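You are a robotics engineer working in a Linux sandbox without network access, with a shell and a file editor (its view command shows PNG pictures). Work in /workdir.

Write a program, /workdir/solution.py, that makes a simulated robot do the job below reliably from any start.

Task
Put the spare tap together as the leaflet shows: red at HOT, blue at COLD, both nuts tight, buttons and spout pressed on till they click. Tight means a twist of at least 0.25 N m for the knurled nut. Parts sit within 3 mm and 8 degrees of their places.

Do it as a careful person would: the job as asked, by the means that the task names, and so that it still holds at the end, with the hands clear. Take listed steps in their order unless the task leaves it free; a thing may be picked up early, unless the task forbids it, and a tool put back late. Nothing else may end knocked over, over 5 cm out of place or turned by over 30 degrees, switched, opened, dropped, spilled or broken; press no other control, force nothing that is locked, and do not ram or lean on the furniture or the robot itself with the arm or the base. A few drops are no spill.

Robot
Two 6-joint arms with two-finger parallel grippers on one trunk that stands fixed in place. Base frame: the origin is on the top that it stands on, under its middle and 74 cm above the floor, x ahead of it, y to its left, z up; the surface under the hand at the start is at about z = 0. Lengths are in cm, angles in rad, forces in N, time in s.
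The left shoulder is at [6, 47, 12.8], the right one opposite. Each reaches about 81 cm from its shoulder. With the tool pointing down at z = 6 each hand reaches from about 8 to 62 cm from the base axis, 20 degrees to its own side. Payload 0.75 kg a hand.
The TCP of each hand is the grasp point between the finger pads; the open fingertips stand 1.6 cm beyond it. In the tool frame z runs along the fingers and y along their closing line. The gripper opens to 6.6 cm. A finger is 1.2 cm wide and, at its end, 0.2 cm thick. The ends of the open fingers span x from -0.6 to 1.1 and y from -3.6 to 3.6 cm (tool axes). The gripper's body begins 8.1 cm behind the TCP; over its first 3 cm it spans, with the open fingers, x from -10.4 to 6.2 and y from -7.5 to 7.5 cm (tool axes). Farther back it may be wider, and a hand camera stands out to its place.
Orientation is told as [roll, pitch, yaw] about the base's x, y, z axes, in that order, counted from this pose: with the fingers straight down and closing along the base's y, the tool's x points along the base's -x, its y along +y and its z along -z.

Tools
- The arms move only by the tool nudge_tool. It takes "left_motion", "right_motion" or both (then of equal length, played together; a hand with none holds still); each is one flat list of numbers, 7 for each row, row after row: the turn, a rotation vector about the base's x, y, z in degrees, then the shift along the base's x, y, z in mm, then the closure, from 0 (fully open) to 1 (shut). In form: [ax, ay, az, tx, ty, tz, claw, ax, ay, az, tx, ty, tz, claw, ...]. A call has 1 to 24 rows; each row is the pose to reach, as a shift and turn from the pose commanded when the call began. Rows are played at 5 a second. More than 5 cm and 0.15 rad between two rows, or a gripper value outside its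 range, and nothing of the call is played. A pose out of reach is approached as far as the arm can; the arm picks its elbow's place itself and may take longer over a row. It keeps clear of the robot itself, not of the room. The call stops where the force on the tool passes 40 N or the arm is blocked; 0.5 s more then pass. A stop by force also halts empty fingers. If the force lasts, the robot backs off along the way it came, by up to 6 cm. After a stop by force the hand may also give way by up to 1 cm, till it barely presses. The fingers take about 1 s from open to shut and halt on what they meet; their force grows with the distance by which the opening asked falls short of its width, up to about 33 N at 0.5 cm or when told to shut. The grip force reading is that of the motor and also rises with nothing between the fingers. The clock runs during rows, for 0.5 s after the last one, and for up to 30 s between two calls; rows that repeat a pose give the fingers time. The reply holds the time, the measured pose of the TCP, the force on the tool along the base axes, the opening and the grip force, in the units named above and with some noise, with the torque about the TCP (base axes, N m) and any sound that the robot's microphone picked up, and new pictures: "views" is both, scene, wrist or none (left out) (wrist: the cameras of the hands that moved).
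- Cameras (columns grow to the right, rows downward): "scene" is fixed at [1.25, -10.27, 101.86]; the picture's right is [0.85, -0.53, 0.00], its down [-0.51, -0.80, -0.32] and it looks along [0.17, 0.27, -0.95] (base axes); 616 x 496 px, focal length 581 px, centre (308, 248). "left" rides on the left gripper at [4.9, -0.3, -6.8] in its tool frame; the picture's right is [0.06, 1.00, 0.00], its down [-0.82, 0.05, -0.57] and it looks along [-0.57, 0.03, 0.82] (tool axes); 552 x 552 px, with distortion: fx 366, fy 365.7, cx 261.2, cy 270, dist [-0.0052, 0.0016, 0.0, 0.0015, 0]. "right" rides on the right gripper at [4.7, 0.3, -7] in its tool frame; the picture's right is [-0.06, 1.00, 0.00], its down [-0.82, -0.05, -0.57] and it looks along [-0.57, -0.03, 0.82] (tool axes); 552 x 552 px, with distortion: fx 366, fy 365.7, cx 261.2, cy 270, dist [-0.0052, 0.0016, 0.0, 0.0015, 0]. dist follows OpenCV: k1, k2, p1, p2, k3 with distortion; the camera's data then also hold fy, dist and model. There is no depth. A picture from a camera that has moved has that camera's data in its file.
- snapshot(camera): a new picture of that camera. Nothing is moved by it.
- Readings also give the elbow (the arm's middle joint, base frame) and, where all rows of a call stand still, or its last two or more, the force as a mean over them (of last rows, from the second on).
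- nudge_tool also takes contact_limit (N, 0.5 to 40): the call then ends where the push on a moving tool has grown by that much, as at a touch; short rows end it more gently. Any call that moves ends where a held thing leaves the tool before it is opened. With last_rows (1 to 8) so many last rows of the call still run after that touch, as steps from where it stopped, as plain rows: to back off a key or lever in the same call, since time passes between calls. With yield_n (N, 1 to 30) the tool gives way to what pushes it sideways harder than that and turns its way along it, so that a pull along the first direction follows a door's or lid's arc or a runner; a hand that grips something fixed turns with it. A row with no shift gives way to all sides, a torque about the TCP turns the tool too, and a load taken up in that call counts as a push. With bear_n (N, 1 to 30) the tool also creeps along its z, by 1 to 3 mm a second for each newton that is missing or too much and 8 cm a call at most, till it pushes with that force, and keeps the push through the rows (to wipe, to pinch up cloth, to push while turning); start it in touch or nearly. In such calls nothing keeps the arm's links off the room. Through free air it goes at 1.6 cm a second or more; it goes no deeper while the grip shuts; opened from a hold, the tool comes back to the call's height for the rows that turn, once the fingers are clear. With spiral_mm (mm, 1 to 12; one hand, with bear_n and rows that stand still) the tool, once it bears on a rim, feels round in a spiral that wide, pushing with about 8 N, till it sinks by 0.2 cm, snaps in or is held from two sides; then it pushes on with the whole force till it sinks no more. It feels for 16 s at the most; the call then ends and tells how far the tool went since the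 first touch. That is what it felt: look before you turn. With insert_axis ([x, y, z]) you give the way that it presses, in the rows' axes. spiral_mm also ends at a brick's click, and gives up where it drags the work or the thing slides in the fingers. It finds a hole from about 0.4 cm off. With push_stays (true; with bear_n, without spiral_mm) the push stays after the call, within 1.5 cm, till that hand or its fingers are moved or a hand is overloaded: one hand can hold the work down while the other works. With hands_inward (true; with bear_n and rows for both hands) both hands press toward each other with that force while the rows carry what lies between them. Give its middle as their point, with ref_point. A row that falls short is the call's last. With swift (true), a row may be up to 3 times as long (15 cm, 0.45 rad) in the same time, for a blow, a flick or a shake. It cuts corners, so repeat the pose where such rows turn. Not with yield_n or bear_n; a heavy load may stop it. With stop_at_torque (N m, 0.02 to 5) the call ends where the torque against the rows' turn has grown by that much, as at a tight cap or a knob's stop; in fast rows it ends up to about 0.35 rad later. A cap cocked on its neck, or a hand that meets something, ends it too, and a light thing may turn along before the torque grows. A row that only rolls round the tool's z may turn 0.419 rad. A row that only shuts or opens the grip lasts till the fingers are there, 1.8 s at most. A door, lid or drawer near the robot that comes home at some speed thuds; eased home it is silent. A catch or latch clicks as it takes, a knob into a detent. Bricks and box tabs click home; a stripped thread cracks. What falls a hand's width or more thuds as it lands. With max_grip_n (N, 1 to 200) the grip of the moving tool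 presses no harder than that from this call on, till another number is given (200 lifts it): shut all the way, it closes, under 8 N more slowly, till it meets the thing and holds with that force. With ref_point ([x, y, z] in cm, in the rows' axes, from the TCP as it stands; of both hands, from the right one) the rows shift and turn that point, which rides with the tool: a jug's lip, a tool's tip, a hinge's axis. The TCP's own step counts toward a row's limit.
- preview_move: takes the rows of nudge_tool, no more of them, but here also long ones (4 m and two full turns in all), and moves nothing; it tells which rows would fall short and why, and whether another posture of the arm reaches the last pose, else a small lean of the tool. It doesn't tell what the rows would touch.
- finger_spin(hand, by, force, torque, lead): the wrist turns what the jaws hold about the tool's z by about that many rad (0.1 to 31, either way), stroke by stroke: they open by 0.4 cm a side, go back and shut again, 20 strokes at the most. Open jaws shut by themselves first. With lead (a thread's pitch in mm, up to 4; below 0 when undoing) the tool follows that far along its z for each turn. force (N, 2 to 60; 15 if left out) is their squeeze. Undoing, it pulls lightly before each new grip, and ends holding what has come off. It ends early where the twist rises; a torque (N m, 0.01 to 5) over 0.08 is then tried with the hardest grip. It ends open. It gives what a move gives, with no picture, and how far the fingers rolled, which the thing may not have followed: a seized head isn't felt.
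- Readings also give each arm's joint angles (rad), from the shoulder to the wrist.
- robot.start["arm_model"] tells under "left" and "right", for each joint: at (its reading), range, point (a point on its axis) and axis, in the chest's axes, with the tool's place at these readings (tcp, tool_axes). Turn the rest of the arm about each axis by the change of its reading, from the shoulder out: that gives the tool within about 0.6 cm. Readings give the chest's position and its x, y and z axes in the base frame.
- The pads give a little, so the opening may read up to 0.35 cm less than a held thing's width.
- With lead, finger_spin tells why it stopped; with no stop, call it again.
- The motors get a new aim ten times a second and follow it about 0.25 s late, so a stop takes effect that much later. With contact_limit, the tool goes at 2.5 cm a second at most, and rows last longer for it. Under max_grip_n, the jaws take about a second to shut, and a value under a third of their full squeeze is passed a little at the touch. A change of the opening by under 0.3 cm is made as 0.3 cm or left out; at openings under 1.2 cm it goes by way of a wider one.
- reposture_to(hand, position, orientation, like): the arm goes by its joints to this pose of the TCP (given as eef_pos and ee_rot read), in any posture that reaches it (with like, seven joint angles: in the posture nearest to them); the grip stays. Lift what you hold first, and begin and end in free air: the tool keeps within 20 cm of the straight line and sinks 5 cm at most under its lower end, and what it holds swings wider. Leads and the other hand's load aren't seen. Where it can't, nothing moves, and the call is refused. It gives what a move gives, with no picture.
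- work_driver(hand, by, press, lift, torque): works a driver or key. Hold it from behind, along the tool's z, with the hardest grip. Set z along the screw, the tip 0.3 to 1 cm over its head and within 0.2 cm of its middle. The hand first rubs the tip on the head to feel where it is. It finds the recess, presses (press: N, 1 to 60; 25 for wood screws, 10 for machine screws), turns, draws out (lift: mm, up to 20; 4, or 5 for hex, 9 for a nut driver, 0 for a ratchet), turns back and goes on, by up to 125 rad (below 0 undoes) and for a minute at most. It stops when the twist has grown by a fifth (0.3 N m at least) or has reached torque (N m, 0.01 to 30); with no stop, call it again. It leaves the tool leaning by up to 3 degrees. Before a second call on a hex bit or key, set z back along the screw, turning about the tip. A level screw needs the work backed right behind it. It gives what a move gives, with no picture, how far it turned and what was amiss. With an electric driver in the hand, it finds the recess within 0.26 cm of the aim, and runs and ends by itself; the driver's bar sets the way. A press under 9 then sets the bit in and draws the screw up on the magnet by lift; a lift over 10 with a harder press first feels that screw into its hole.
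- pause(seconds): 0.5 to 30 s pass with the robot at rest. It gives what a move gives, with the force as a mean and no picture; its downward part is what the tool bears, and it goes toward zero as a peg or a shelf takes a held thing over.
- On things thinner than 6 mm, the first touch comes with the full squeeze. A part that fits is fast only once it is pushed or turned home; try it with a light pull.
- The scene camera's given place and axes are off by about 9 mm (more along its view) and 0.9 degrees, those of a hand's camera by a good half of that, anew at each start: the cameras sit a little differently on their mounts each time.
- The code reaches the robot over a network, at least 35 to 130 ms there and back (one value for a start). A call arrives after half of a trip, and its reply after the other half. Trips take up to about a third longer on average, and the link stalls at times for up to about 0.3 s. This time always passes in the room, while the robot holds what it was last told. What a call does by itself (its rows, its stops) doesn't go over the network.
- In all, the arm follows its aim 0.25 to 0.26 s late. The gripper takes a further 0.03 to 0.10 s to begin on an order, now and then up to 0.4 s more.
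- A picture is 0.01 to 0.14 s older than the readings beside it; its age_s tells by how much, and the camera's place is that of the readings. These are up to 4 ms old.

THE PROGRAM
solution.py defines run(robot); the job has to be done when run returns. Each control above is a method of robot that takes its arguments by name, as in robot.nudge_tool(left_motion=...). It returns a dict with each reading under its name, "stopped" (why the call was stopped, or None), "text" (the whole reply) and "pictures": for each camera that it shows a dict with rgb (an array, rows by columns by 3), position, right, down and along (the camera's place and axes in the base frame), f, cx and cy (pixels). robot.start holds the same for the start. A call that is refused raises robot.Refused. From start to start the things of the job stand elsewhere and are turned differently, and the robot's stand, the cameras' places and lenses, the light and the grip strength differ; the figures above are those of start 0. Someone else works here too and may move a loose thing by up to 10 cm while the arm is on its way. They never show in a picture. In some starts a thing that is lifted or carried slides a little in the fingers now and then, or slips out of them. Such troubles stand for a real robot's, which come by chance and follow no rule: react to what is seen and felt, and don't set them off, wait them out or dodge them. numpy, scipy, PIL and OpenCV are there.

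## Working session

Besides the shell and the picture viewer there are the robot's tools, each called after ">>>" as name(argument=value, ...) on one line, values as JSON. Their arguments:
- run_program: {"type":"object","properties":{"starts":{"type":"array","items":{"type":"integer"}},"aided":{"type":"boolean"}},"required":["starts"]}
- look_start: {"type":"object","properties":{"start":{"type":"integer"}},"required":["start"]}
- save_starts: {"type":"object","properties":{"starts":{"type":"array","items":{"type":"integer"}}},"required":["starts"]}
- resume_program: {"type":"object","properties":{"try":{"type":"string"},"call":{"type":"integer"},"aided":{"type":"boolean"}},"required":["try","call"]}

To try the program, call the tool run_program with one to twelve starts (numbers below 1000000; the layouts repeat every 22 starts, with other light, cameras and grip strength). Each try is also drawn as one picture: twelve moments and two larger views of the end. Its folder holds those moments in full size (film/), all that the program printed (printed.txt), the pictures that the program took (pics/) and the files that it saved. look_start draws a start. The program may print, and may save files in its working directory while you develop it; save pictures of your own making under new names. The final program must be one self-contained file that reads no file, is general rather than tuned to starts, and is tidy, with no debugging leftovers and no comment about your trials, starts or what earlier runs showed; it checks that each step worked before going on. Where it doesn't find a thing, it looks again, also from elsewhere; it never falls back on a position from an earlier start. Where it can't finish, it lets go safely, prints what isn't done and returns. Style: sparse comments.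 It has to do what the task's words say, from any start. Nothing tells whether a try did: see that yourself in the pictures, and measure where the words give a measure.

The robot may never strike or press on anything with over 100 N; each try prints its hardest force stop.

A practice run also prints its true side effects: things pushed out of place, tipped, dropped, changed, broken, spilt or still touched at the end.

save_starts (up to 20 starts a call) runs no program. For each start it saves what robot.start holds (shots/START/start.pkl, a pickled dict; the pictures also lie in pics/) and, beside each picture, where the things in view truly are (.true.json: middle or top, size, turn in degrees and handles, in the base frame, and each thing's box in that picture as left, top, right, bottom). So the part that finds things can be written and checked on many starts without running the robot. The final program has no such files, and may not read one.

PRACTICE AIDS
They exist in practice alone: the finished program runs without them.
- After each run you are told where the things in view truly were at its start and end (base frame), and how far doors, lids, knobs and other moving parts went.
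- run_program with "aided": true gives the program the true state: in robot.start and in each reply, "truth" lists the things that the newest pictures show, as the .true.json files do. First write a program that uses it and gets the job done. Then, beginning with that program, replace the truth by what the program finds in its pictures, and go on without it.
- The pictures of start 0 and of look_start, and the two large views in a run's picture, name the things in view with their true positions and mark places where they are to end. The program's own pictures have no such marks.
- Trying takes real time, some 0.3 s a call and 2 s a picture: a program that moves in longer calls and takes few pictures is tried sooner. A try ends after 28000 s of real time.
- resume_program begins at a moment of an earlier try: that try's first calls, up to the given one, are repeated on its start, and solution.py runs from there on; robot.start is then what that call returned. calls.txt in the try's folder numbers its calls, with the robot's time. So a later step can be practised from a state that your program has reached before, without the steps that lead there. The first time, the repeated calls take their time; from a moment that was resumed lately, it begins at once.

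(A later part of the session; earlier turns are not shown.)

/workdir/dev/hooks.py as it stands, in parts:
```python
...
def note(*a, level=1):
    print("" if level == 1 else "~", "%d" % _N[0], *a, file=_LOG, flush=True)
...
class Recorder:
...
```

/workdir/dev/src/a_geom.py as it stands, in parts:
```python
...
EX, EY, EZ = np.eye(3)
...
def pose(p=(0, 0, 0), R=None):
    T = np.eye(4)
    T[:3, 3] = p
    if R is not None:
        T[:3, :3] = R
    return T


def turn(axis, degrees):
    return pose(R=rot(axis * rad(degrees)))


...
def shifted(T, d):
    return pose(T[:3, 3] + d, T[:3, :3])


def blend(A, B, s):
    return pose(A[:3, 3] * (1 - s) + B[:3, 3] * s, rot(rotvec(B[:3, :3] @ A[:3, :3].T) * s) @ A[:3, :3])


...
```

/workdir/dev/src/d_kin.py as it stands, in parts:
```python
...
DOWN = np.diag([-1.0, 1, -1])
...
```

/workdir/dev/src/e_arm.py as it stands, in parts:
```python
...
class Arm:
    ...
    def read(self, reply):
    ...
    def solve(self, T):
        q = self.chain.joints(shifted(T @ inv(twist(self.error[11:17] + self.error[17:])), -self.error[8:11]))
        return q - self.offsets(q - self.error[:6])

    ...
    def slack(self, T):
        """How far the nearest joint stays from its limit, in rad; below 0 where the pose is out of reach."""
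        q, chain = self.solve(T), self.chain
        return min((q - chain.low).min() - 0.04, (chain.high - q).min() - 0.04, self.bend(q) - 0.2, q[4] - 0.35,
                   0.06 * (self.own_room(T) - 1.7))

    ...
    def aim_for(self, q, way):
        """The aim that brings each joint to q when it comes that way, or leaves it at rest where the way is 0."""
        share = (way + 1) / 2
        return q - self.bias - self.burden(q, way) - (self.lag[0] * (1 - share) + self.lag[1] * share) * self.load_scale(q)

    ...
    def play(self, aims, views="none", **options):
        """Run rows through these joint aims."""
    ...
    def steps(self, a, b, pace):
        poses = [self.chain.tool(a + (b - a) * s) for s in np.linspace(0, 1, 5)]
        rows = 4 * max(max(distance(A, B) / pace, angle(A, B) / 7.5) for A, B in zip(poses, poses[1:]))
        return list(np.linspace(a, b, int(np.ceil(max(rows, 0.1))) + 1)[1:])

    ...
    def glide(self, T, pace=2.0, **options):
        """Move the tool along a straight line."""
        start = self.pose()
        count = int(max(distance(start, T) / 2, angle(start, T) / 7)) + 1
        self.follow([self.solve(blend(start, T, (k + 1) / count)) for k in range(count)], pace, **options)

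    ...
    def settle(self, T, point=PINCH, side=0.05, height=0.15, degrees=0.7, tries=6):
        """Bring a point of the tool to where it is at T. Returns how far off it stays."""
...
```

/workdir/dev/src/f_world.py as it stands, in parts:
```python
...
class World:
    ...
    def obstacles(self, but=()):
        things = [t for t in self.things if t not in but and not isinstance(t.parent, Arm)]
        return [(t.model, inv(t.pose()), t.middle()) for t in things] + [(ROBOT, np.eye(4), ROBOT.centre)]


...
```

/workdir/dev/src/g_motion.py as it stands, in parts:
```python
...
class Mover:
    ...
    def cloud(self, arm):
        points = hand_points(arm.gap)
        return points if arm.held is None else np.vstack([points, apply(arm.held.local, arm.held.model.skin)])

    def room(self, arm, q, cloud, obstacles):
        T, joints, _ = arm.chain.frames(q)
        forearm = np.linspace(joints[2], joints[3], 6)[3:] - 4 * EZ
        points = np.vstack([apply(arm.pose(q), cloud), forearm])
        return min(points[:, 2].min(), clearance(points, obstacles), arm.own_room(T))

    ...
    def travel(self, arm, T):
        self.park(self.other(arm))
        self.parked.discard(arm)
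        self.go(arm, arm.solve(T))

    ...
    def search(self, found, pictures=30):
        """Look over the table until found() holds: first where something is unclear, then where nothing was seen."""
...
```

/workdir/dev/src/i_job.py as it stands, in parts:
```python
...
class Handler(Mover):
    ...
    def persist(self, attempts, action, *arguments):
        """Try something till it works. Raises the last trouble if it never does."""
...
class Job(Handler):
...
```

```bash
cd /workdir; grep -E "entry|lowered|held|TROUBLE|placed" runs/034_start112/log.txt | sed -n 1,90p | cut -c1-200
```

```text
 48 held True [ 0.2   0.01 -0.46  0.24  0.2   0.22] 0.66 q 0.71
 51 held True [ 0.25  0.01 -0.6   0.25  0.19  0.18] 0.66 q 0.78
 60 entry red cartridge [ 0.56 -0.18 21.99  0.72  0.14 -0.43]
 67 lowered red cartridge [-0.52  0.11  0.03  0.13  0.2   0.2 ] [ 3.4  2.3 15.1]
 68 held True [ 0.29 -0.03 -0.71  0.45  0.04  0.2 ] 0.66 q 0.72
 73 placed red cartridge True [ 0.27 -0.68  0.13  0.89  0.42  0.01]
 90 held True [-0.57 -0.07 -2.03  0.53 -1.12  0.11] 0.66 q 0.81
 93 held True [-0.23 -0.04 -2.53  0.48 -1.3   0.15] 0.66 q 0.90
 99 entry blue cartridge [ 0.15  0.08 21.64  0.45  0.65 -0.14]
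 106 lowered blue cartridge [-0.36  0.59 -0.37 -0.02  0.4  -0.23] [-0.3 -0.2 16.8]
 107 held True [ 0.05 -0.06 -2.97  0.78 -1.12  0.25] 0.66 q 0.81
 112 placed blue cartridge False [ 0. -0.  0. -0.  0.  0.]
 116 TROUBLE the nut is not where it was 
 136 held True [ 0.4  -0.02 -0.43 -0.46  0.46 -0.05] 3.9 q 0.85
 139 held True [ 0.55 -0.05 -0.62 -0.6   0.45 -0.14] 3.9 q 0.90
 143 entry nut [ 0.02  0.04 56.46 -0.25 -0.23 -0.19]
 159 lowered nut [ 2.82  0.56 10.17 -0.13 -1.12  0.26] [-3.  -5.8 17.2]
 160 held True [ 0.65 -0.04 -0.77 -0.53  0.56 -0.21] 3.9 q 0.86
 163 held True [ 0.76 -0.02 -0.91 -0.48  0.72 -0.36] 3.9 q 0.91
 171 entry nut [-0.03  0.19 16.97  0.23  0.96  0.27]
 174 lowered nut [ 1.25 -0.18  4.78  0.1   0.04  0.29] [ 0.2  1.5 11. ]
 175 held True [ 0.93  0.01 -1.14 -0.68  5.34 -0.44] 3.9 q 0.92
 178 held True [ 1.    0.03 -1.31 -0.78  6.64 -0.53] 3.9 q 0.91
 182 entry nut [ 1.18  0.13 11.29  0.32 -0.25  0.17]
 186 lowered nut [ 2.83 -0.23 10.76 -0.31 -0.93  0.09] [-6.3 -7.  17.7]
 187 held True [ 0.98  0.04 -1.37 -0.86  6.89 -0.76] 3.9 q 0.90
 190 held True [ 1.01  0.03 -1.43 -0.87  7.   -0.85] 3.9 q 0.91
 199 entry nut [-1.35 -0.39 15.45  0.12 -0.31 -0.19]
 206 lowered nut [ 1.66  0.06  3.77  0.15 -1.46 -0.25] [-6.7 -9.4 13.4]
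 207 held True [ 1.37  0.03 -2.52 -1.08 17.63 -0.77] 3.9 q 0.91
 210 held True [ 1.38  0.03 -2.57 -1.03 17.72 -0.67] 3.9 q 0.90
 212 entry nut [ 2.1   0.1  57.11  0.03 -0.13  0.15]
 226 lowered nut [ 2.71  0.12 11.36  0.3  -1.01 -0.37] [-6.1 -7.3 14.3]
 227 held True [ 1.42  0.07 -2.61 -1.02 17.84 -0.66] 3.9 q 0.86
 230 held True [ 1.44  0.08 -2.65 -1.06 17.87 -0.75] 3.9 q 0.88
 233 entry nut [-2.01  0.25 17.13  0.04 -0.83 -0.1 ]
 240 lowered nut [-1.53  0.18  0.83  0.06 -0.62 -0.12] [-5.1 -6.9 14.8]
 241 held True [ 1.37  0.1  -2.58 -1.02 18.64 -0.61] 3.9 q 0.93
 246 placed nut True [-0.21 -0.14 -0.05  0.02 -0.42  0.01]
 317 held True [ 0.97 -0.03 -0.1  -0.1  -0.64 -0.02] 3.9 q 0.88
 320 held True [ 1.16 -0.04 -0.33 -0.23 -0.46  0.03] 3.9 q 0.82
 322 entry nut [ 0.14  0.35 57.14 -0.25  0.28  0.06]
 336 lowered nut [-0.43 -0.51  0.23 -0.15  0.27  0.09] [0.4 0.2 9.5]
 337 held True [ 1.15 -0.01 -0.43 -0.18 -0.6   0.21] 3.9 q 0.86
 342 placed nut True [ 0.23  0.09  0.02 -0.06  0.09 -0.05]
 422 held True [-1.48 -0.03 -0.21 -0.02 -1.12  0.02] 5.15 q 0.92
 425 held True [-1.39  0.04 -0.34 -0.27 -1.09 -0.04] 5.15 q 0.91
 427 entry cover [ 0.14 -0.03 71.2  -0.2  -0.39  0.  ]
 449 lowered cover [ 0.71 -0.38  0.46 -0.34 -0.18  0.22] [-0.8  4.4 16.5]
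 450 held True [-1.36 -0.03 -0.37 -0.09 -0.78 -0.04] 5.15 q 0.94
 455 placed cover True [ 0.53 -0.21  0.14  0.32  0.36 -0.17]
 472 held True [ 0.43 -0.02  0.28 -0.22 -0.8   0.03] 5.15 q 0.95
 475 held True [ 0.54 -0.03  0.1  -0.2  -0.81  0.05] 5.15 q 0.94
 484 entry cover [-0.06 -0.66 70.79  0.12 -0.12 -0.01]
 504 lowered cover [ 0.63 -0.37 -0.49  0.31 -0.42  0.07] [-2.1 -1.3 18.7]
 505 held True [ 0.6  -0.04 -0.11  0.12 -0.26  0.1 ] 5.15 q 0.89
 510 placed cover True [-0.04 -0.22  0.02  0.41 -0.    0.03]
 529 held True [ 0.83 -0.04  0.54  0.27  0.34  0.02] 4.33 q 0.90
 532 held True [ 0.9  -0.05  0.49  0.36  0.27  0.03] 4.33 q 0.86
 545 entry handle [ 0.96 -0.49 32.6  -0.56 -1.1  -0.16]
 556 lowered handle [ 0.32  0.26  0.7  -0.07 -0.27  0.09] [ 1.7 -5.4 11.8]
 557 held True [ 0.9  -0.04  0.48  0.43  0.18  0.03] 4.33 q 0.91
 562 placed handle True [ 0.03  0.21  0.12 -0.3  -0.21 -0.24]
 579 held True [ 0.39 -0.02 -1.09 -0.33  0.18  0.07] 4.33 q 0.97
 582 held True [ 0.46 -0.02 -1.22 -0.38  0.26  0.08] 4.33 q 0.95
 585 entry handle [ 0.29  0.02 31.21  0.5   0.32  0.37]
 594 lowered handle [-0.4  -0.02  0.49  0.05 -0.14  0.03] [ 0.4  0.2 12.5]
 595 held True [ 0.5  -0.02 -1.26 -0.37  0.29  0.12] 4.33 q 0.93
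 600 placed handle True [ 0.01  0.07  0.23  0.23  0.29 -0.29]
 616 held True [-0.34 -0.04 -0.41 -0.01  0.84  0.  ] 1.87 q 0.96
 619 held True [-0.3  -0.08 -0.48  0.06  1.13 -0.  ] 1.87 q 0.97
 626 entry red button [ 0.16  0.21 10.7  -0.49 -0.07 -0.08]
 628 lowered red button [-0.23  0.57 -0.12 -0.57  0.28 -0.05] [3.1 6.5 9.5]
 629 held True [-0.33 -0.07 -0.48  0.03  1.14  0.  ] 1.87 q 0.97
 634 placed red button True [-0.12  0.19 -0.   -0.08 -0.1  -0.  ]
 650 held True [0.75 0.02 0.3  0.04 1.01 0.  ] 1.87 q 0.89
 678 held True [ 1.02  0.01  1.09 -0.09  2.03  0.  ] 1.83 q 0.92
 681 held True [ 0.91 -0.03  1.31 -0.22  2.53  0.  ] 1.83 q 0.91
 690 entry blue button [-0.14  0.06 10.57  0.    0.09 -0.19]
 694 lowered blue button [ 0.46  0.35 -0.15  0.01  0.15 -0.15] [-2.5 -0.5 15.9]
 695 held True [ 0.88 -0.04  1.45 -0.21  3.33  0.02] 1.83 q 0.90
 700 placed blue button True [ 0.36  0.14  0.13 -0.01  0.08  0.  ]
 719 held True [ 0.55  0.02  2.11  0.19 -0.08  0.08] 5.34 q 0.95
 722 held True [ 0.42  0.    2.48 -0.02  0.01  0.1 ] 5.34 q 0.91
 731 entry flange [-0.7  -0.21 39.6   0.68 -0.19 -0.07]
 743 lowered flange [-0.06  0.87  1.64  0.3  -0.3   0.2 ] [-0.9  0.  16.9]
 744 held True [ 0.26 -0.03  2.78 -0.02  0.75  0.12] 5.34 q 0.88
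 749 placed flange True [ 1.2   0.38  0.29 -0.27  2.44 -0.28]
 764 held True [ 0.05  0.01  0.18  0.63 -0.43 -0.32] 4.06 q 0.76
 766 held True [ 0.1  -0.01  0.17  0.63 -0.41 -0.27] 4.06 q 0.76
```

```bash
cd /workdir; awk '$1+0>=143 && $1+0<=160 || /^~/' runs/034_start112/log.txt | head -0; grep -n "" runs/034_start112/log.txt | awk -F: '{print}' | sed -n '/143 entry nut/,/160 held/p' | cut -c1-220; grep -n "" runs/034_start112/log.txt | sed -n '/199 entry nut/,/207 held/p' | cut -c1-260
```

```text
345: 143 entry nut [ 0.02  0.04 56.46 -0.25 -0.23 -0.19]
346:~ 144 right lower 0.40 of 5.65 [0.1  0.16 5.31] F [-3.3 -4.6 -1.4] gap 3.9
347:~ 145 right lower 0.80 of 5.65 [0.14 0.26 5.15] F [0.9 1.  2.7] gap 3.9
348:~ 146 right lower 1.20 of 5.65 [0.07 0.16 4.53] F [1.7 0.6 1.9] gap 3.9
349:~ 147 right lower 1.60 of 5.65 [0.08 0.2  4.25] F [1.  0.8 1.2] gap 3.9
350:~ 148 right lower 2.00 of 5.65 [0.12 0.27 3.97] F [ 1.1 -0.2  1.5] gap 3.9
351:~ 149 right lower 2.40 of 5.65 [0.11 0.27 3.59] F [ 1.4 -0.5  1.5] gap 3.9
352:~ 150 right lower 2.80 of 5.65 [0.06 0.23 2.89] F [-1.2 -1.8  0.1] gap 3.9
353:~ 151 right lower 3.20 of 5.65 [0.03 0.22 2.54] F [1.5 0.1 0.8] gap 3.9
354:~ 152 right lower 3.60 of 5.65 [0.03 0.2  2.23] F [1.6 1.2 2. ] gap 3.9
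355:~ 153 right lower 4.00 of 5.65 [0.   0.19 1.95] F [0.4 0.8 0.6] gap 3.9
356:~ 154 right lower 4.40 of 5.65 [0.01 0.16 1.46] F [-0.6  0.4  1.4] gap 3.9
357:~ 155 right lower 4.80 of 5.65 [0.03 0.25 1.1 ] F [-0.6 -1.9  3.5] gap 3.9
358:~ 156 right lower 5.20 of 5.65 [0.04 0.26 1.09] F [-1.  -3.5 10.4] gap 3.9
359:~ 157 right lower 5.45 of 5.65 [0.05 0.26 1.08] F [-4.  -6.9 10.9] gap 3.9
360:~ 158 right lower 5.70 of 5.65 [0.05 0.25 1.07] F [-4.5 -6.6 11.8] gap 3.9
361:~ 159 right lower 5.95 of 5.65 [0.07 0.24 1.02] F [-3.  -5.8 17.2] gap 3.9
362: 159 lowered nut [ 2.82  0.56 10.17 -0.13 -1.12  0.26] [-3.  -5.8 17.2]
363:~ 160 right LOOK [40.3   0.14  8.44]
364:~ 160   saw deck q 0.83 n 57 chi 2 d 12 [-0.68  0.22 -0.19  0.05  0.08 -0.02]
365:~ 160   saw red cartridge q 0.86 n 51 chi 3 d 9 [-0.21  0.13  0.26 -0.61 -0.39 -0.24]
366:~ 160   saw nut q 0.86 n 85 chi 0 d 9 [-0.37  0.01  0.32 -0.17  0.14  0.13]
367:~ 160   no fit handle vis 0.31 bare 0.00 q 0.65 n 15 d 23
368:~ 160   no fit leaflet vis 0.25 bare 0.00 q 0.00 n 0 d 26
369:~ 160   saw cover q 0.93 n 43 chi 0 d 34 [ 0.13 -0.12  0.24  0.05 -0.08 -0.17]
370: 160 held True [ 0.65 -0.04 -0.77 -0.53  0.56 -0.21] 3.9 q 0.86
443: 199 entry nut [-1.35 -0.39 15.45  0.12 -0.31 -0.19]
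444:~ 200 right lower 0.40 of 1.55 [-0.02 -0.02  1.26] F [-1.2 -1.6  0.5] gap 3.9
445:~ 201 right lower 0.80 of 1.55 [0.06 0.07 0.98] F [-0.2  0.6  2.8] gap 3.9
446:~ 202 right lower 1.20 of 1.55 [0.07 0.08 0.72] F [-1.5 -2.8  8. ] gap 3.9
447:~ 203 right lower 1.60 of 1.55 [0.09 0.12 0.58] F [-1.6 -3.8 10. ] gap 3.9
448:~ 204 right lower 1.85 of 1.55 [0.08 0.15 0.51] F [-4.1 -3.6 11.4] gap 3.9
449:~ 205 right lower 2.10 of 1.55 [0.09 0.17 0.49] F [-3.9 -4.8 11.4] gap 3.9
450:~ 206 right lower 2.35 of 1.55 [0.11 0.18 0.38] F [-6.7 -9.4 13.4] gap 3.9
451: 206 lowered nut [ 1.66  0.06  3.77  0.15 -1.46 -0.25] [-6.7 -9.4 13.4]
452:~ 207 right LOOK [40.25 -0.06  7.74]
453:~ 207   saw deck q 0.90 n 59 chi 1 d 10 [-0.43  0.05 -0.    0.02  0.05  0.01]
454:~ 207   saw red cartridge q 0.58 n 40 chi 1 d 8 [-0.1  -0.01  0.2   0.06 -0.09 -0.1 ]
455:~ 207   saw nut q 0.46 n 43 chi 9 d 9 [-0.16 -0.1  -0.95 -0.22  3.2  -0.21]
456:~ 207   saw handle q 0.70 n 17 chi 1 d 23 [-0.22 -0.21 -0.07 -0.02  0.02  1.15]
457:~ 207   no fit leaflet vis 0.25 bare 0.00 q 0.00 n 0 d 26
458:~ 207   saw cover q 0.91 n 35 chi 0 d 35 [ 0.06 -0.02  0.14  0.04 -0.05 -0.12]
459: 207 refind best 69 q 0.91 plain 17 q 0.42
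460:~ 207   saw nut q 0.91 n 81 chi 0 d 9 [ 0. -0. -0.  0. -0. -0.]
461: 207 held True [ 1.37  0.03 -2.52 -1.08 17.63 -0.77] 3.9 q 0.91
```

```bash
cd /workdir; cat > dev/ls1.py <<'E'
import re,glob,sys,numpy as np
rows=[]
for b in sys.argv[1:]:
  for d in sorted(glob.glob('/workdir/runs/%s*'%b)):
    try: L=open(d+'/log.txt').read().splitlines()
    except: continue
    cur=None
    for i,l in enumerate(L):
        if ' entry ' in l and not l.startswith('~'):
            kind=re.search(r'entry ([a-z ]+) \[',l)[1]; v=np.array(re.search(r'\[(.*?)\]',l)[1].split(),float)
            cur=dict(run=d.split('/')[-1],call=l.split()[0],kind=kind.split()[-1],entry=v,steps=[])
        elif cur and ' lower ' in l and l.startswith('~'):
            m=re.search(r'lower (\S+) of (\S+) \[(.*?)\] F \[(.*?)\]',l)
            cur['steps'].append((float(m[1]),float(m[2]),*map(float,m[3].split()),*map(float,m[4].split())))
        elif cur and ' lowered ' in l:
            cur['low']=np.array(re.search(r'\[(.*?)\]',l)[1].split(),float)
            nxt=[x for x in L[i+1:i+80] if not x.startswith('~') and (' placed ' in x or ' entry ' in x or 'TROUBLE' in x)]
            cur['ok']=bool(nxt) and ' placed ' in nxt[0]
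            rows.append(cur); cur=None
import collections
by=collections.defaultdict(list)
for r in rows: by[r['kind']].append(r)
for k,rs in by.items():
    lat=[];first=[]
    for r in rs:
        s=np.array(r['steps'])
        if not len(s): continue
        free=s[s[:,7]<4.5]
        if len(free)>1:
            lat.append(np.hypot(*free[-1,2:4])); first.append(np.hypot(*free[min(1,len(free)-1),2:4]))
    print(k,len(rs),'ok %.2f'%np.mean([r['ok'] for r in rs]),'lat last free pct50/80/95',np.percentile(lat,[50,80,95]).round(2),'second',np.percentile(first,[50,80,95]).round(2))
if '-v' in sys.argv or True:
  for r in rows:
    if not r['ok']:
        s=np.array(r['steps']); free=s[s[:,7]<4.5]
        print(r['run'],r['call'],r['kind'],'entry',r['entry'][:3],'low',r['low'][:3],'free',free[-1,2:5] if len(free) else None)
E
python dev/ls1.py 028 034
```

```text
cartridge 62 ok 0.77 lat last free pct50/80/95 [0.06 0.09 0.12] second [0.06 0.1  0.14]
nut 60 ok 0.80 lat last free pct50/80/95 [0.08 0.12 0.25] second [0.1  0.16 0.19]
cover 56 ok 0.86 lat last free pct50/80/95 [0.09 0.13 0.2 ] second [0.09 0.13 0.18]
handle 56 ok 0.86 lat last free pct50/80/95 [0.06 0.1  0.17] second [0.07 0.14 0.17]
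button 48 ok 1.00 lat last free pct50/80/95 [0.06 0.08 0.09] second [0.06 0.08 0.1 ]
flange 28 ok 0.86 lat last free pct50/80/95 [0.07 0.1  0.18] second [0.06 0.12 0.18]
spout 30 ok 0.80 lat last free pct50/80/95 [0.07 0.11 0.13] second [0.09 0.12 0.16]
028_start101 474 handle entry [ 0.26 -0.14 31.84] low [ 1.33  1.21 21.11] free [ 0.1  -0.14  2.41]
028_start102 416 cover entry [-3.000e-02  7.900e-01  7.198e+01] low [-2.47 -1.02  8.11] free [ 0.03 -0.2   0.93]
028_start102 446 cover entry [-0.06  0.24 12.  ] low [-1.17 -1.22  3.34] free [ 0.11 -0.11  0.37]
028_start102 672 flange entry [-1.68  1.61 42.03] low [-1.42  1.08 28.74] free [0.17 0.09 3.09]
028_start103 526 handle entry [ 0.24  0.05 34.  ] low [-0.48 -0.84 20.69] free [-0.   -0.06  2.51]
028_start103 716 spout entry [ 0.64  0.66 28.55] low [ 1.63  4.43 20.29] free [ 0.08 -0.01  1.95]
028_start104 315 nut entry [-0.27  0.12 56.54] low [-0.39  0.62  5.29] free [-0.05  0.15  0.69]
028_start104 485 cover entry [-0.27 -0.45 70.99] low [ 1.03 -1.21  3.42] free [0.11 0.06 0.41]
028_start104 630 handle entry [ 0.61 -0.14 34.38] low [ 1.46 -1.12 21.06] free [0.12 0.18 2.32]
028_start104 858 spout entry [ 0.92 -0.27 24.81] low [ 1.54  4.8  21.51] free [0.12 0.01 2.06]
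028_start86 79 cartridge entry [ 0.93  1.29 17.96] low [-1.49 -1.12 16.12] free None
028_start86 427 cover entry [ 0.74 -0.3  70.91] low [ 2.   -1.    7.42] free [ 0.07 -0.22  0.91]
028_start86 652 flange entry [ 0.05 -0.49 37.94] low [ 0.83 -1.01 28.65] free [ 0.08 -0.11  3.13]
028_start87 687 spout entry [ 0.05 -0.22 25.61] low [ 0.33  2.89 20.63] free [ 0.04 -0.    2.04]
028_start92 53 cartridge entry [ 0.17 -0.22 18.76] low [-1.07  0.17 15.22] free [-0.   -0.14  1.57]
028_start93 125 nut entry [ 0.25 -0.28 54.36] low [ 0.64 -0.75  6.08] free [0.14 0.01 0.72]
028_start98 177 nut entry [ 1.32  1.57 63.57] low [ 1.15  4.6  29.34] free [0.13 0.41 3.51]
028_start98 196 nut entry [ 3.000e-02 -4.000e-02  5.706e+01] low [-0.54  1.39  9.86] free [-0.21  0.11  1.05]
028_start98 218 nut entry [ 0.75  0.07 12.48] low [ 0.25  1.43 10.18] free None
028_start98 228 nut entry [-0.97 -0.07 15.21] low [0.09 0.52 3.78] free [ 0.15 -0.09  1.03]
028_start98 244 nut entry [-0.18  0.47 55.37] low [-0.53  2.02 10.32] free [-0.25  0.04  1.18]
028_start99 427 cover entry [-4.000e-02 -2.800e-01  6.899e+01] low [-1.28 -0.98  3.93] free [0.1  0.14 0.44]
028_start99 678 flange entry [-1.86 -0.64 39.24] low [-2.09 -2.23 30.36] free [0.23 0.16 3.13]
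028_start99 691 flange entry [-0.11 -0.19 34.52] low [-1.27 -1.45 29.73] free [0.11 0.13 3.12]
034_start110 525 handle entry [ 2.700e-01 -1.000e-02  3.232e+01] low [-1.14  1.64 20.71] free [ 0.13 -0.14  2.17]
034_start112 143 nut entry [2.000e-02 4.000e-02 5.646e+01] low [ 2.82  0.56 10.17] free [0.03 0.25 1.1 ]
034_start112 171 nut entry [-0.03  0.19 16.97] low [ 1.25 -0.18  4.78] free [0.06 0.12 1.06]
034_start112 182 nut entry [ 1.18  0.13 11.29] low [ 2.83 -0.23 10.76] free None
034_start112 199 nut entry [-1.35 -0.39 15.45] low [1.66 0.06 3.77] free [0.06 0.07 0.98]
034_start112 212 nut entry [ 2.1   0.1  57.11] low [ 2.71  0.12 11.36] free [-0.03 -0.07  1.29]
034_start113 84 cartridge entry [9.000e-02 1.000e-02 1.987e+01] low [-2.05 -0.29 12.94] free [ 0.   -0.17  1.34]
034_start113 101 cartridge entry [-0.34  0.29 18.42] low [-1.71 -0.64 -2.49] free [-0.05 -0.02 -0.22]
034_start113 118 cartridge entry [ 1.07  0.18 10.  ] low [ 0.46 -0.31  4.44] free [ 0.02 -0.05  0.62]
034_start113 134 cartridge entry [-0.11 -0.74  8.87] low [-0.47 -0.44  4.19] free None
034_start113 150 cartridge entry [ 1.36  0.79 11.52] low [-0.35 -1.01  4.31] free [-0.05 -0.03  0.49]
034_start113 169 cartridge entry [-1.55 -0.77  8.89] low [-1.81 -0.56  5.17] free None
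034_start113 724 handle entry [ 0.47 -0.25 32.92] low [ 1.38  1.07 21.11] free [0.16 0.04 2.31]
034_start113 978 spout entry [ 0.95  0.39 26.78] low [ 0.93  1.4  21.3 ] free [0.09 0.09 2.21]
034_start113 1036 spout entry [ 0.57  0.82 25.65] low [ 1.5   3.55 22.4 ] free [0.17 0.12 2.24]
034_start113 1054 spout entry [ 0.38  0.71 25.67] low [ 1.21  1.3  21.38] free [0.13 0.05 2.14]
034_start114 400 cover entry [-0.51  0.3  70.01] low [-1.26  1.1   3.54] free [0.05 0.19 0.81]
034_start115 409 cover entry [ 4.200e-01 -6.000e-02  6.999e+01] low [-1.47 -1.37  3.52] free [ 0.15 -0.1   0.6 ]
034_start117 430 cover entry [ 1.64 -0.49 69.77] low [-2.06 -2.02  7.45] free [ 0.14 -0.09  0.84]
034_start117 497 handle entry [-0.31  0.   32.97] low [ 0.47 -0.2  20.64] free [ 0.02 -0.07  2.12]
034_start117 510 handle entry [ 0.03 -0.23 22.11] low [ 1.2  -0.49 21.31] free None
034_start117 518 handle entry [ 0.12 -1.07 25.2 ] low [ 0.78 -0.53 20.79] free [ 0.09 -0.01  2.18]
034_start119 61 cartridge entry [-0.15  0.25 20.09] low [ 0.19 -0.04  2.85] free [-0.03 -0.04  0.43]
034_start119 75 cartridge entry [-0.    0.23  7.85] low [-0.39  0.66  2.72] free [-0.02  0.11  0.43]
034_start119 91 cartridge entry [ 0.93 -0.09  8.25] low [0.36 0.5  3.35] free None
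034_start119 99 cartridge entry [-0.69 -0.19  8.37] low [0.35 0.51 3.07] free [-0.03 -0.08  0.54]
034_start119 112 cartridge entry [ 1.61 -0.11  8.26] low [1.51 0.14 3.37] free None
034_start119 127 cartridge entry [-0.93 -0.64  9.14] low [-0.38  0.57  2.97] free None
```

```bash
cd /workdir; cat dev/hooks.py | head -120; grep -n "adjust" runs/034_start112/log.txt | sed -n '1,2p' | cut -c1-330; sed -n '338,345p' runs/034_start112/log.txt | cut -c1-330
```

```text
import time as _time, pickle as _pickle, os as _os
np.set_printoptions(linewidth=250, suppress=True, precision=2)
_LOG = open("log.txt", "w"); _ST = open("states.pkl", "wb"); _N = [0, 0]
def note(*a, level=1):
    print("" if level == 1 else "~", "%d" % _N[0], *a, file=_LOG, flush=True)
def show(world, view, arm):
    im = np.ascontiguousarray((255 * (np.clip(view.rgb[..., ::-1], 0, 255) / 255.) ** .7).astype("uint8"))
    bodies = world.bodies(arm)
    for k, (m, T) in enumerate(bodies):
        if view.inside(view.project(apply(T, m.corners)), -20).any():
            o = Outline(view, m, T, bodies[:k] + bodies[k + 1:], 1)
            for p in o.uv: im[int(round(p[1])), int(round(p[0]))] = (0, 255, 0) if world.things[k].seen_in is view else (255, 0, 255)
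    _pickle.dump(dict(call=_N[0], hand=arm.hand, gap=arm.gap, mount=arm.mount, balance=arm.balance, camera=arm.camera(), truth=arm.reply.get("truth"), things=[(t.kind.name, T, t.seen_in is view, type(t.parent).__name__) for t, (m, T) in zip(world.things, bodies)]), _ST); _ST.flush()
    im = im[::-1, ::-1].copy(); cv2.putText(im, "%d %s" % (_N[0], arm.hand[0]), (4, 18), 0, .6, (0, 255, 255), 2)
    _os.makedirs("an", exist_ok=True); cv2.imwrite("an/%04d.jpg" % _N[0], im, [1, 88])
class Recorder:
    def __init__(self, robot):
        self.r, self.start, self.Refused = robot, robot.start, robot.Refused
        self.f = open("calls.pkl", "wb"); self.dump("start", {}, robot.start)
    def dump(self, name, kw, o):
        o = dict(o); o["pictures"] = {k: {a: b for a, b in p.items() if a != "rgb"} for k, p in o.get("pictures", {}).items()}
        _pickle.dump((name, kw, o), self.f); self.f.flush()
    def __getattr__(self, name):
        def call(**kw):
            _N[0] += 1
            try: o = getattr(self.r, name)(**kw)
            except self.Refused as e: note("REFUSED", name, e); raise
            self.dump(name, kw, o)
            extra = [l for l in o["text"].split("\n") if not l.startswith(("t:", "left_", "right_", "chest ", "stops so far", "left joints allow", "right joints allow"))]
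            if extra and name != "snapshot": note("TEXT", name, extra)
            return o
        return call
class _P(_pickle.Pickler):
    def persistent_id(self, o):
        if isinstance(o, Recorder): return ("robot",)
        if isinstance(o, Kind): return ("kind", o.name)
        if isinstance(o, Model): return ("model", next(k.name for k in _kinds() if k.model is o))
        if isinstance(o, View) and o is not self.keep: return ("none",)
class _U(_pickle.Unpickler):
    def persistent_load(self, p):
        if p[0] == "robot": return self.robot
        if p[0] == "none": return None
        k = next(k for k in _kinds() if k.name == p[1]); return k if p[0] == "kind" else k.model
    def find_class(self, m, n):
        return globals()[n] if n in globals() and not m.startswith(("numpy", "builtins", "scipy", "copyreg")) else super().find_class(m, n)
def _kinds(): return [v for v in globals().values() if isinstance(v, Kind)]
def checkpoint(job, tag):
    import sys, types
    name = Kind.__module__
    if name not in sys.modules or not hasattr(sys.modules[name], "Kind"):
        sys.modules.setdefault(name, types.ModuleType(name)).__dict__.update({k: v for k, v in globals().items() if isinstance(v, type)})
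    replies = [a.reply for a in job.arms]; view = job.last_view
    for a in job.arms: a.reply = {k: v for k, v in a.reply.items() if k != "pictures"}
    import copy
    job.last_view = copy.copy(view); job.last_view.rgb = job.last_view.maps = job.last_view.looks = None
    _os.makedirs("ck", exist_ok=True)
    with open("ck/%d.pkl" % _N[0], "wb") as f:
        p = _P(f); p.keep = job.last_view; p.dump((job, tag, _N[0]))
    job.last_view = view
    for a, r in zip(job.arms, replies): a.reply = r
    note("CHECKPOINT", tag)
def restore(robot):
    if robot.start["t"] < 1: return None, None
    with open(open("/workdir/dev/CK").read().strip(), "rb") as f:
        u = _U(f); u.robot = robot; job, tag, _N[0] = u.load()
    return job, tag
def truth(reply, *names):
    return [(t["name"], t["centre"], t["yaw"], t["tilt"]) for t in reply.get("truth", []) if any(n in t["name"] for n in names)]
def heading(T):
    return np.degrees(np.arctan2(T[1, 0] - T[0, 1], T[0, 0] + T[1, 1]))
157:~ 43 right adjust [-1.17  0.93 -2.89  0.11 -0.29 -0.07] want [  5.86   0.    10.64   0.   -19.02   5.02] got [  4.7   -0.68  12.34   1.26 -20.69   2.31] lag [-0.13  1.35 -1.31 -1.05  6.02 -2.53] [ 0.9 -0.7  2.3]
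177:~ 52 right adjust [-0.35 -0.64 -3.97  0.02  0.11  0.1 ] want [ 0.    0.   12.84  0.   -8.88 -2.92] got [ 0.91 -2.8   4.49 -2.61 -4.04 -3.1 ] lag [-0.07 51.8  -9.86 -4.23 11.55  5.91] [3.5 4.1 0.3]
~ 139   saw handle q 0.96 n 60 chi 0 d 26 [-0.16  0.14 -0.3  -0.02 -0.01  0.07]
~ 139   saw cover q 0.92 n 40 chi 0 d 37 [-0.46 -0.1   0.04  0.   -0.04  0.05]
 139 held True [ 0.55 -0.05 -0.62 -0.6   0.45 -0.14] 3.9 q 0.90
~ 140 right adjust [ 0.92  0.13 -1.12  0.08 -0.04 -0.32] want [ 0.    0.    4.18 -3.17 -7.49  6.05] got [  0.25  -1.99   6.47  -2.05 -11.95   8.36] lag [-1.24 51.09  0.4   2.95  3.79 -0.56] [6.7 7.3 0. ]
~ 141 right adjust [ 0.07 -0.61 -0.63 -0.27  0.19  0.13] want [ 0.    0.    2.02 -1.91  0.   -1.55] got [-0.05 -0.45  7.23 -0.73 -3.89 -5.88] lag [-1.29 50.63  4.69  3.68 -0.1   1.45] [5.9 8.3 0.3]
~ 142 right adjust [ 0.38  0.18  1.46 -0.06  0.21 -0.18] want [ 0.   -2.04  0.   -0.97 -1.48  4.11] got [ 0.78 -2.36  3.16 -1.91 -3.18  1.35] lag [-0.51 52.42  7.85  2.47  3.88 -6.19] [ 0.6  1.  -2.6]
~ 143 right adjust [ 0.43  0.16  1.05 -0.12  0.35 -0.16] want [ 0.    0.    0.   -1.19 -1.72  4.12] got [ 0.33  2.2  -7.36 -2.18  5.85  7.  ] lag [-0.18 54.62  0.48  1.78 12.14 -2.21] [ 1.2  1.2 -3.2]
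 143 entry nut [ 0.02  0.04 56.46 -0.25 -0.23 -0.19]
```

```bash
cd /workdir; cat dev/build.py; ls dev/x_*; cat dev/x_chaos.py | head -30; sed -n 1,225p dev/src/g_motion.py
```

```text
import glob,sys,re
final='final' in sys.argv; extra=[a for a in sys.argv[1:] if a.endswith('.py')]
out=''
for f in sorted(glob.glob('/workdir/dev/src/*.py')):
    out+=open(f).read()
    if f.endswith('a_geom.py') and not final: out+=open('/workdir/dev/hooks.py').read()
for e in extra: out+='\n\n'+open(e).read()
if final: out=''.join(l for l in out.splitlines(True) if not l.rstrip().endswith('#D'))
compile(out,'solution.py','exec'); open('/workdir/solution.py','w').write(out); print(len(out.splitlines()),'lines')
dev/x_chaos.py
dev/x_drop.py
dev/x_flip.py
dev/x_nut.py
dev/x_self.py
dev/x_survey.py
_pick, _rec, _look = Handler.pick, World.recognise, World.look
_rng, _last = [], []
def _chaos(self, thing, arm, grip):
    _pick(self, thing, arm, grip)
    if not _rng: _rng.append(np.random.default_rng(int(abs(self.robot.start["left_eef_pos"][0] * 1000 + self.robot.start["right_eef_pos"][1] * 100)) + 1))
    rng = _rng[0]
    if rng.uniform() < 0.25 and not arm.held.askew and arm.held:
        start = arm.pose()
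        for _ in range(200):
            to = apply(self.deck.pose(), (0, rng.choice([-10, 0, 10]), 0)) - start[:3, 3]
            T = pose(start[:3, 3] + unit(to * [1, 1, 0]) * rng.uniform(0, 14) + rng.uniform(0, 8) * EZ) @ pose(R=rot(rng.normal(0, .35, 3)) @ start[:3, :3])
            if arm.slack(T) > .05 and self.room(arm, arm.solve(T), self.cloud(arm), self.world.obstacles()) > 1.0 and arm.toil(arm.solve(T)) < .92:
                self.travel(arm, T); break
        note("DROP", arm.held.kind.name, "chaos", arm.held.middle())
        with suppress(Trouble): arm.set_gap(6.6)
        arm.glide(shifted(arm.pose(), 3 * EZ)); arm.set_gap(0, rows=7)
        raise Trouble("chaos")
def _rec2(self, kind, patches):
    _rec(self, kind, patches); note("TRUTH", truth(_last[0].reply, kind.name))
def _look2(self, arm, discover=True):
    _last[:] = [arm]; return _look(self, arm, discover)
Handler.pick, World.recognise, World.look = _chaos, _rec2, _look2


# ------------------------------------------------------------------ motion

def gaze(point, away, yaw, pitch):
    """Tool pose from which the hand's camera sees a point clear of the fingers."""
    R = rot(EZ * rad(yaw)) @ rot(-EY * rad(pitch)) @ DOWN
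    return pose(point - R @ (np.array([4.8, 0, -6.9]) + away * np.array([-0.25, 0, 0.97])), R)


def backed(T, by):
    return T @ pose((0, 0, -by))


class Mover:
    """Moves the arms among the things, one at a time, and looks around."""

    def __init__(self, robot):
        kalman = Filter()
        self.robot, self.world = robot, World(kalman)
        self.arms = [Arm(robot, hand, kalman) for hand in ("left", "right")]
        self.parked = set()
        self.random = np.random.default_rng(0)
        self.deck = self.last_view = None
        self.hot_on_left = 0.0

    def cloud(self, arm):
        points = hand_points(arm.gap)
        return points if arm.held is None else np.vstack([points, apply(arm.held.local, arm.held.model.skin)])

    def room(self, arm, q, cloud, obstacles):
        T, joints, _ = arm.chain.frames(q)
        forearm = np.linspace(joints[2], joints[3], 6)[3:] - 4 * EZ
        points = np.vstack([apply(arm.pose(q), cloud), forearm])
        return min(points[:, 2].min(), clearance(points, obstacles), arm.own_room(T))

    def stations(self, arm, ends):
        """Joint angles that a route may pass through: above its ends, and anywhere high over the table."""
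        chain, poses = arm.chain, []
        for T in ends:
            inward = unit((chain.shoulder - T[:3, 3]) * [1, 1, 0])
            poses += [shifted(T, rise * EZ + back * inward) for rise in (3, 6, 10, 15, 22) for back in (0, 8)]
        for _ in range(30):
            T = blend(*ends, self.random.uniform())
            poses.append(shifted(T, self.random.uniform((-10, -15, 0), (25, 15, 25))))
        curls = [arm.curled(0.15, curl) for curl in (0, 0.15, 0.3, 0.45) if arm.toil(arm.q) > 0.9]
        return [arm.home] + curls + [arm.solve(T) for T in poses if arm.slack(T) > 0]

    def route(self, arm, goal):
        """Joint waypoints of the shortest way found to a goal that keeps clear of everything."""
        cloud, obstacles = self.cloud(arm), self.world.obstacles()
        ends = [(arm.pose(q), self.room(arm, q, cloud, obstacles)) for q in (arm.q, goal)]
        nodes = np.array([arm.q, goal, *self.stations(arm, [T for T, _ in ends])])

        def clear(a, b, leeway):
            strength = arm.STRENGTH + 0.06 * (leeway + (b[1] > a[1] - 0.01))
            for q in self.random.permutation(arm.steps(a, b, 1.8)):
                wanted = min([2.2] + [room - 0.25 + 0.3 * distance(arm.pose(q), T) for T, room in ends])
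                if self.room(arm, q, cloud, obstacles) < wanted - leeway or arm.toil(q) > strength:
                    return False
            return True

        for leeway in (0, 0.9):
            length, checked = norm((nodes[:, None] - nodes) * [45, 45, 30, 10, 12, 8], axis=2) + 4, set()
            for _ in range(400):
                total, onward = dijkstra(length, indices=1, return_predecessors=True)
                if total[0] == np.inf:
                    break
                path = [0]
                while path[-1] != 1:
                    path.append(onward[path[-1]])
                for a, b in set(zip(path, path[1:])) - checked:
                    if not clear(nodes[a], nodes[b], leeway):
                        length[a, b] = length[b, a] = 0
                        break
                    checked.add((a, b))
                else:
                    note(arm.hand, "route", path, "leeway", leeway, _, ends[1][0][:3, 3], level=1 if leeway else 2)  #D
                    return list(nodes[path[1:]])
        raise Trouble("no clear way was found")

    def go(self, arm, goal):
        if not arm.synced and self.room(arm, arm.q, self.cloud(arm), self.world.obstacles()) > 2.0:
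            arm.sync()
        arm.follow(self.route(arm, goal), 3.0 if arm.held else 4.2)
        if not arm.synced and self.room(arm, arm.q, self.cloud(arm), self.world.obstacles()) > 2.0:
            arm.sync()

    def park(self, arm):
        if arm not in self.parked:
            self.go(arm, arm.home)
            self.parked.add(arm)

    def travel(self, arm, T):
        self.park(self.other(arm))
        self.parked.discard(arm)
        self.go(arm, arm.solve(T))

    def other(self, arm):
        return self.arms[arm is self.arms[0]]

    def look(self, arm, discover=True):
        self.last_view = self.world.look(arm, discover)
        return self.last_view

    def can_stand(self, arm, T, obstacles):
        return arm.slack(T) > 0.03 and self.room(arm, arm.solve(T), OPEN_HAND, obstacles) > 2.5

    def look_at(self, point, away=24, arm=None, yaw=None, pitch=0, discover=True):
        """Take a picture of a place, from as near to the wished side as can be reached."""
        point, obstacles, options = np.asarray(point, float), self.world.obstacles(), []
        for a in [arm] if arm else self.arms:
            reach = (point - a.chain.shoulder)[:2]
            wished = np.degrees(np.arctan2(reach[1], reach[0])) if yaw is None else yaw
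            for dy, dp, dd in itertools.product(range(-150, 181, 30), (0, 12, -12, 24, 36), (0, 7)):
                cost = norm(reach) + 10 * (a in self.parked) + 0.15 * abs(dy) + 0.6 * abs(dp) + dd
                options.append((cost, a, (point, away + dd, wished + dy, pitch + dp)))
        for _, a, where in sorted(options, key=lambda o: o[0]):
            T = gaze(*where)
            eye = apply(T, (4.8, 0, -6.9))
            sight = np.linspace(eye, point + 3 * unit(eye - point), 20)
            if self.can_stand(a, T, obstacles) and clearance(sight, [o for o in obstacles if o[0].radius > 12]) > 0.8:
                if a.held is None and a.claw > 0:
                    a.set_gap(FULL_GAP)
                self.travel(a, T)
                return self.look(a, discover)
        return None

    def read_labels(self, arm, view):
        """Gather evidence on which end of the deck bears the red HOT label and which the blue COLD one."""
        T = inv(arm.camera()) @ self.deck.pose()
        for side in (1, -1) if inv(T)[0, 3] < -8 else ():
            uv = view.project(apply(T, block((-4.5, -1.5, 2.7), (-4.5, 1.5, 3.6), 0.3) + side * SEAT_SPACING * EY))
            clear = view.inside(uv) & (view.sample(view.blocked, uv) < 0.01)
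            self.hot_on_left += side * np.mean(clear * view.sample(view.looks[RED] - view.looks[BLUE], uv))

    def find_deck(self):
        """Find the deck and the leaflet, and let each arm learn its errors from a few sights of the deck."""
        world = self.world
        for arm in self.arms:
            side = arm.chain.side
            for x, y, yaw in [(35, 3, 0), (38, 8, -25), (32, -5, -50), (42, 0, -10), (27, 5, -20)]:
                if self.deck is None:
                    view = self.look_at((x, y * side, 4), 40, arm, yaw * side, 10, False)
                    if view:
                        world.discover_fixture(view, arm, DECK, range(26, 48, 6), range(-12, 13, 6))
                        self.deck = next(iter(world.find(DECK)), None)
            if self.deck is None:
                continue
            for y, yaw, pitch in [(0, -10, 25), (12, -20, 25), (-8, -35, 30), (18, 0, 25)]:
                if not world.find(LEAFLET):
                    x = self.deck.pose()[0, 3]
                    view = self.look_at((x + 12, y * side, 0), 46, arm, yaw * side, pitch, False)
                    if view:
                        world.discover_fixture(view, arm, LEAFLET, x + np.arange(18, 34, 5), range(-24, 29, 7))
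            for y, away, yaw, pitch in [(2, 34, 0, 10), (5, 27, -90, 0), (7, 25, 40, -5), (0, 25, -45, 20)]:
                view = self.look_at(apply(self.deck.pose(), (0, y * side, DECK_TOP)), away, arm, yaw * side, pitch, False)
                if view:
                    self.read_labels(arm, view)
        note("labels %.2f" % self.hot_on_left)  #D
        if self.deck is None:
            raise Trouble("the deck was not found")

    def sweep_poses(self):
        poses, obstacles = [], self.world.obstacles()
        for arm in self.arms:
            for x, y, yaw, pitch in itertools.product(range(4, 64, 11), (-4, 10, 25, 40), (0, -90, 90, 180), (-10, 12)):
                T = gaze(np.array([x, y * arm.chain.side, 0.0]) + self.random.uniform(-3, 3, 3), 36, yaw, pitch)
                if self.can_stand(arm, T, obstacles):
                    poses.append((arm, T, self.world.in_sight(self.last_view, T @ arm.mount)))
        return poses

    def search(self, found, pictures=30):
        """Look over the table until found() holds: first where something is unclear, then where nothing was seen."""
        world, poses, visited = self.world, None, []
        for _ in range(pictures):
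            if found():
                return True
            doubts = [p for p in world.doubts if sum(norm((p - v)[:2]) < 4 for v in visited) < 1 + (not world.unseen.any())]
            known = [t.middle() for t in world.things if t.kind in ON_TABLE and t.nearest < 30]
            world.doubts = doubts = [p for p in doubts if all(norm((p - k)[:2]) > 2.5 for k in known)]
            with suppress(Trouble):
                if doubts and (len(visited) < 2 or world.unseen.mean() < 0.3):
                    visited.append(doubts[-1])
                    self.look_at(doubts[-1] * [1, 1, 0], 30, yaw=self.random.uniform(-180, 180) if len(visited) > 4 else None)
                    continue
                poses = poses or self.sweep_poses()
                arm, T, sight = max(poses, key=lambda p: (p[2] & world.unseen).sum() * (0.6 if p[0] in self.parked else 1))
                if not (sight & world.unseen).any():
                    world.unseen[:], poses = True, None
                    continue
                world.unseen &= ~sight
                self.travel(arm, T)
                self.look(arm)
        return found()

    def examine(self, kind, spot):
        """Look at a place from three sides, to see whether a part of this kind lies there and how."""
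        patches = []
        for yaw in self.random.uniform(-60, 60) + np.array([-120, 0, 120]):
            with suppress(Trouble):
                if self.look_at(spot, 12 + 2 * kind.model.radius, yaw=yaw, pitch=20, discover=False):
                    near = [p for p in self.world.patches if p.could_be(kind) and norm((p.spot - spot)[:2]) < kind.size + 2]
                    patches += near[:1]
                    spot = crossing(patches, [patch.centre for patch in patches]) if patches else spot
        if len(patches) > 1:
            self.world.recognise(kind, patches)

    def find_fallen(self, kind):
        """Account for all parts of a kind of which one has been dropped and may lie anywhere, any way up."""
        world, examined = self.world, []

        def complete():
            return sum(not thing.fresh for thing in world.find(kind)) >= kind.count

        def found():
            leads = [t.middle() for t in world.find(kind) if t.fresh] + [p.spot for p in world.patches if p.could_be(kind)]
            for spot in leads:
                if not complete() and sum(norm((spot - p)[:2]) < 3 for p in examined) < 2:
                    examined.append(spot)
                    self.examine(kind, spot)
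            return complete()

        if not self.search(found):
            raise Trouble("the " + kind.name + " was not found")
```

```bash
cd /workdir; cat > dev/x_low.py <<'E'
def _lower(self, T, mode, push=100, beyond=0.0, step=0.4):
    start = self.pose()
    depth, change = start[2, 3] - T[2, 3], self.solve(shifted(T, -(beyond + 2.0) * EZ)) - self.q
    moving = np.abs(change) > 0.004
    moving[1] = True
    change[1] = max(change[1], 1e-3)
    resting = self.aim_for(self.q, np.zeros(6))
    self.way = (np.sign(change) * moving).astype(int)
    gone, trim = 0.0, np.zeros(6)
    while gone < depth + beyond - 0.01:
        gone = min(gone + step, depth + beyond)
        goal = shifted(blend(start, T, np.clip(gone / max(depth, 0.01), 0, 1)), -EZ * max(gone - depth, 0))
        q = self.solve(goal)
        aim = np.where(moving, self.aim_for(q, self.way), resting) + trim
        self.play(self.steps(self.aim, aim, 0.6) + [aim])
        e = q - self.q
        note("LOW", mode, self.hand, "%.2f" % gone, (self.pose() - goal)[:3, 3] * 10, e * 1e3, self.way, self.force)
        if mode == 1: trim += 0.5 * e * moving * [1, 0, 1, 1, 1, 1]
        if mode == 2: trim += 0.5 * e * [1, 0, 1, 1, 1, 1]
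        if mode == 3: trim += 0.5 * e * moving
def run(robot):
    robot = Recorder(robot)
    job = Job(robot)
    job.persist(3, job.survey)
    rng = np.random.default_rng(1)
    for arm in job.arms:
        n = 0
        while n < 24:
            T = job.deck.pose() @ pose((0, rng.choice([-10, 0, 10]), rng.uniform(9, 12))) @ turn(EZ, rng.uniform(-180, 180)) @ pose(R=DOWN) @ turn(EY, rng.choice([0, 0, 8, -8]))
            A = shifted(T, 5.5 * EZ)
            if min(arm.slack(T), arm.slack(shifted(A, 2 * EZ))) < 0.05 or job.room(arm, arm.solve(T), job.cloud(arm), job.world.obstacles()) < 2: continue
            n += 1
            job.travel(arm, shifted(A, 2 * EZ))
            for mode in rng.permutation(4):
                arm.glide(shifted(A, 0.9 * EZ)); arm.glide(shifted(A, 0.2 * EZ), 1.0)
                arm.settle(A, side=0.035, height=0.15, degrees=0.6, tries=9)
                note("BEGIN", mode, (arm.pose() - A)[:3, 3] * 10)
                _lower(arm, T, mode)
E
python dev/build.py dev/x_low.py
```

```text
2457 lines
```

>>> run_program(starts=[112,98])

```text
start 112: the simulator could not run this start; take another

start 98: the program ran to its end; ended at 4827 s after 4184 calls; force stops 0; side effects: none; picture: runs/035_start98/film.png
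truly, at the start (base frame, cm): red cartridge middle [42.1, 1.2, 3.2], turned 91.0 degrees; valve cover middle [26.4, 35.2, 1.7], turned -92.0 degrees; square handle middle [36.1, 12.8, 1.1], turned 78.0 degrees; blue cartridge middle [19.4, 21.5, 3.2], turned -143.0 degrees; valve cover middle [42.3, 25.3, 1.7], turned 11.0 degrees; square handle middle [0.0, 9.8, 1.1], turned -40.0 degrees; spout flange middle [38.8, -24.8, 0.7], turned -78.0 degrees; knurled nut middle [19.5, -12.3, 0.8], turned 78.0 degrees; red button middle [22.9, 15.6, 0.6], turned -41.0 degrees; knurled nut middle [19.5, -19.1, 0.8], turned 129.0 degrees; blue button middle [27.9, 16.8, 0.6], turned 70.0 degrees; tap spout middle [28.3, -42.2, 2.1], turned 102.0 degrees; leaflet middle [55.7, -0.7, 13.3], turned -90.0 degrees; spout stand middle [28.9, -33.8, 1.7], turned -95.0 degrees; cartridge stand middle [16.5, 2.0, 0.7], turned -90.0 degrees
truly, at the end (base frame, cm): red cartridge middle [42.1, 1.2, 3.2], turned 91.0 degrees; valve cover middle [26.4, 35.2, 1.7], turned -92.0 degrees; square handle middle [36.1, 12.8, 1.1], turned 78.0 degrees; blue cartridge middle [19.4, 21.5, 3.2], turned -143.0 degrees; valve cover middle [42.3, 25.3, 1.7], turned 11.0 degrees; square handle middle [0.0, 9.8, 1.1], turned -40.0 degrees; spout flange middle [38.8, -24.8, 0.7], turned -78.0 degrees; knurled nut middle [19.5, -12.3, 0.8], turned 78.0 degrees; red button middle [22.9, 15.6, 0.6], turned -41.0 degrees; knurled nut middle [19.5, -19.1, 0.8], turned 129.0 degrees; blue button middle [27.9, 16.8, 0.6], turned 70.0 degrees; tap spout middle [28.3, -42.2, 2.1], turned 102.0 degrees; spout stand middle [28.9, -33.8, 1.7], turned -95.0 degrees; cartridge stand middle [16.5, 2.0, 0.7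], turned -90.0 degrees; leaflet middle [55.7, -0.7, 13.3], turned -90.0 degrees
```

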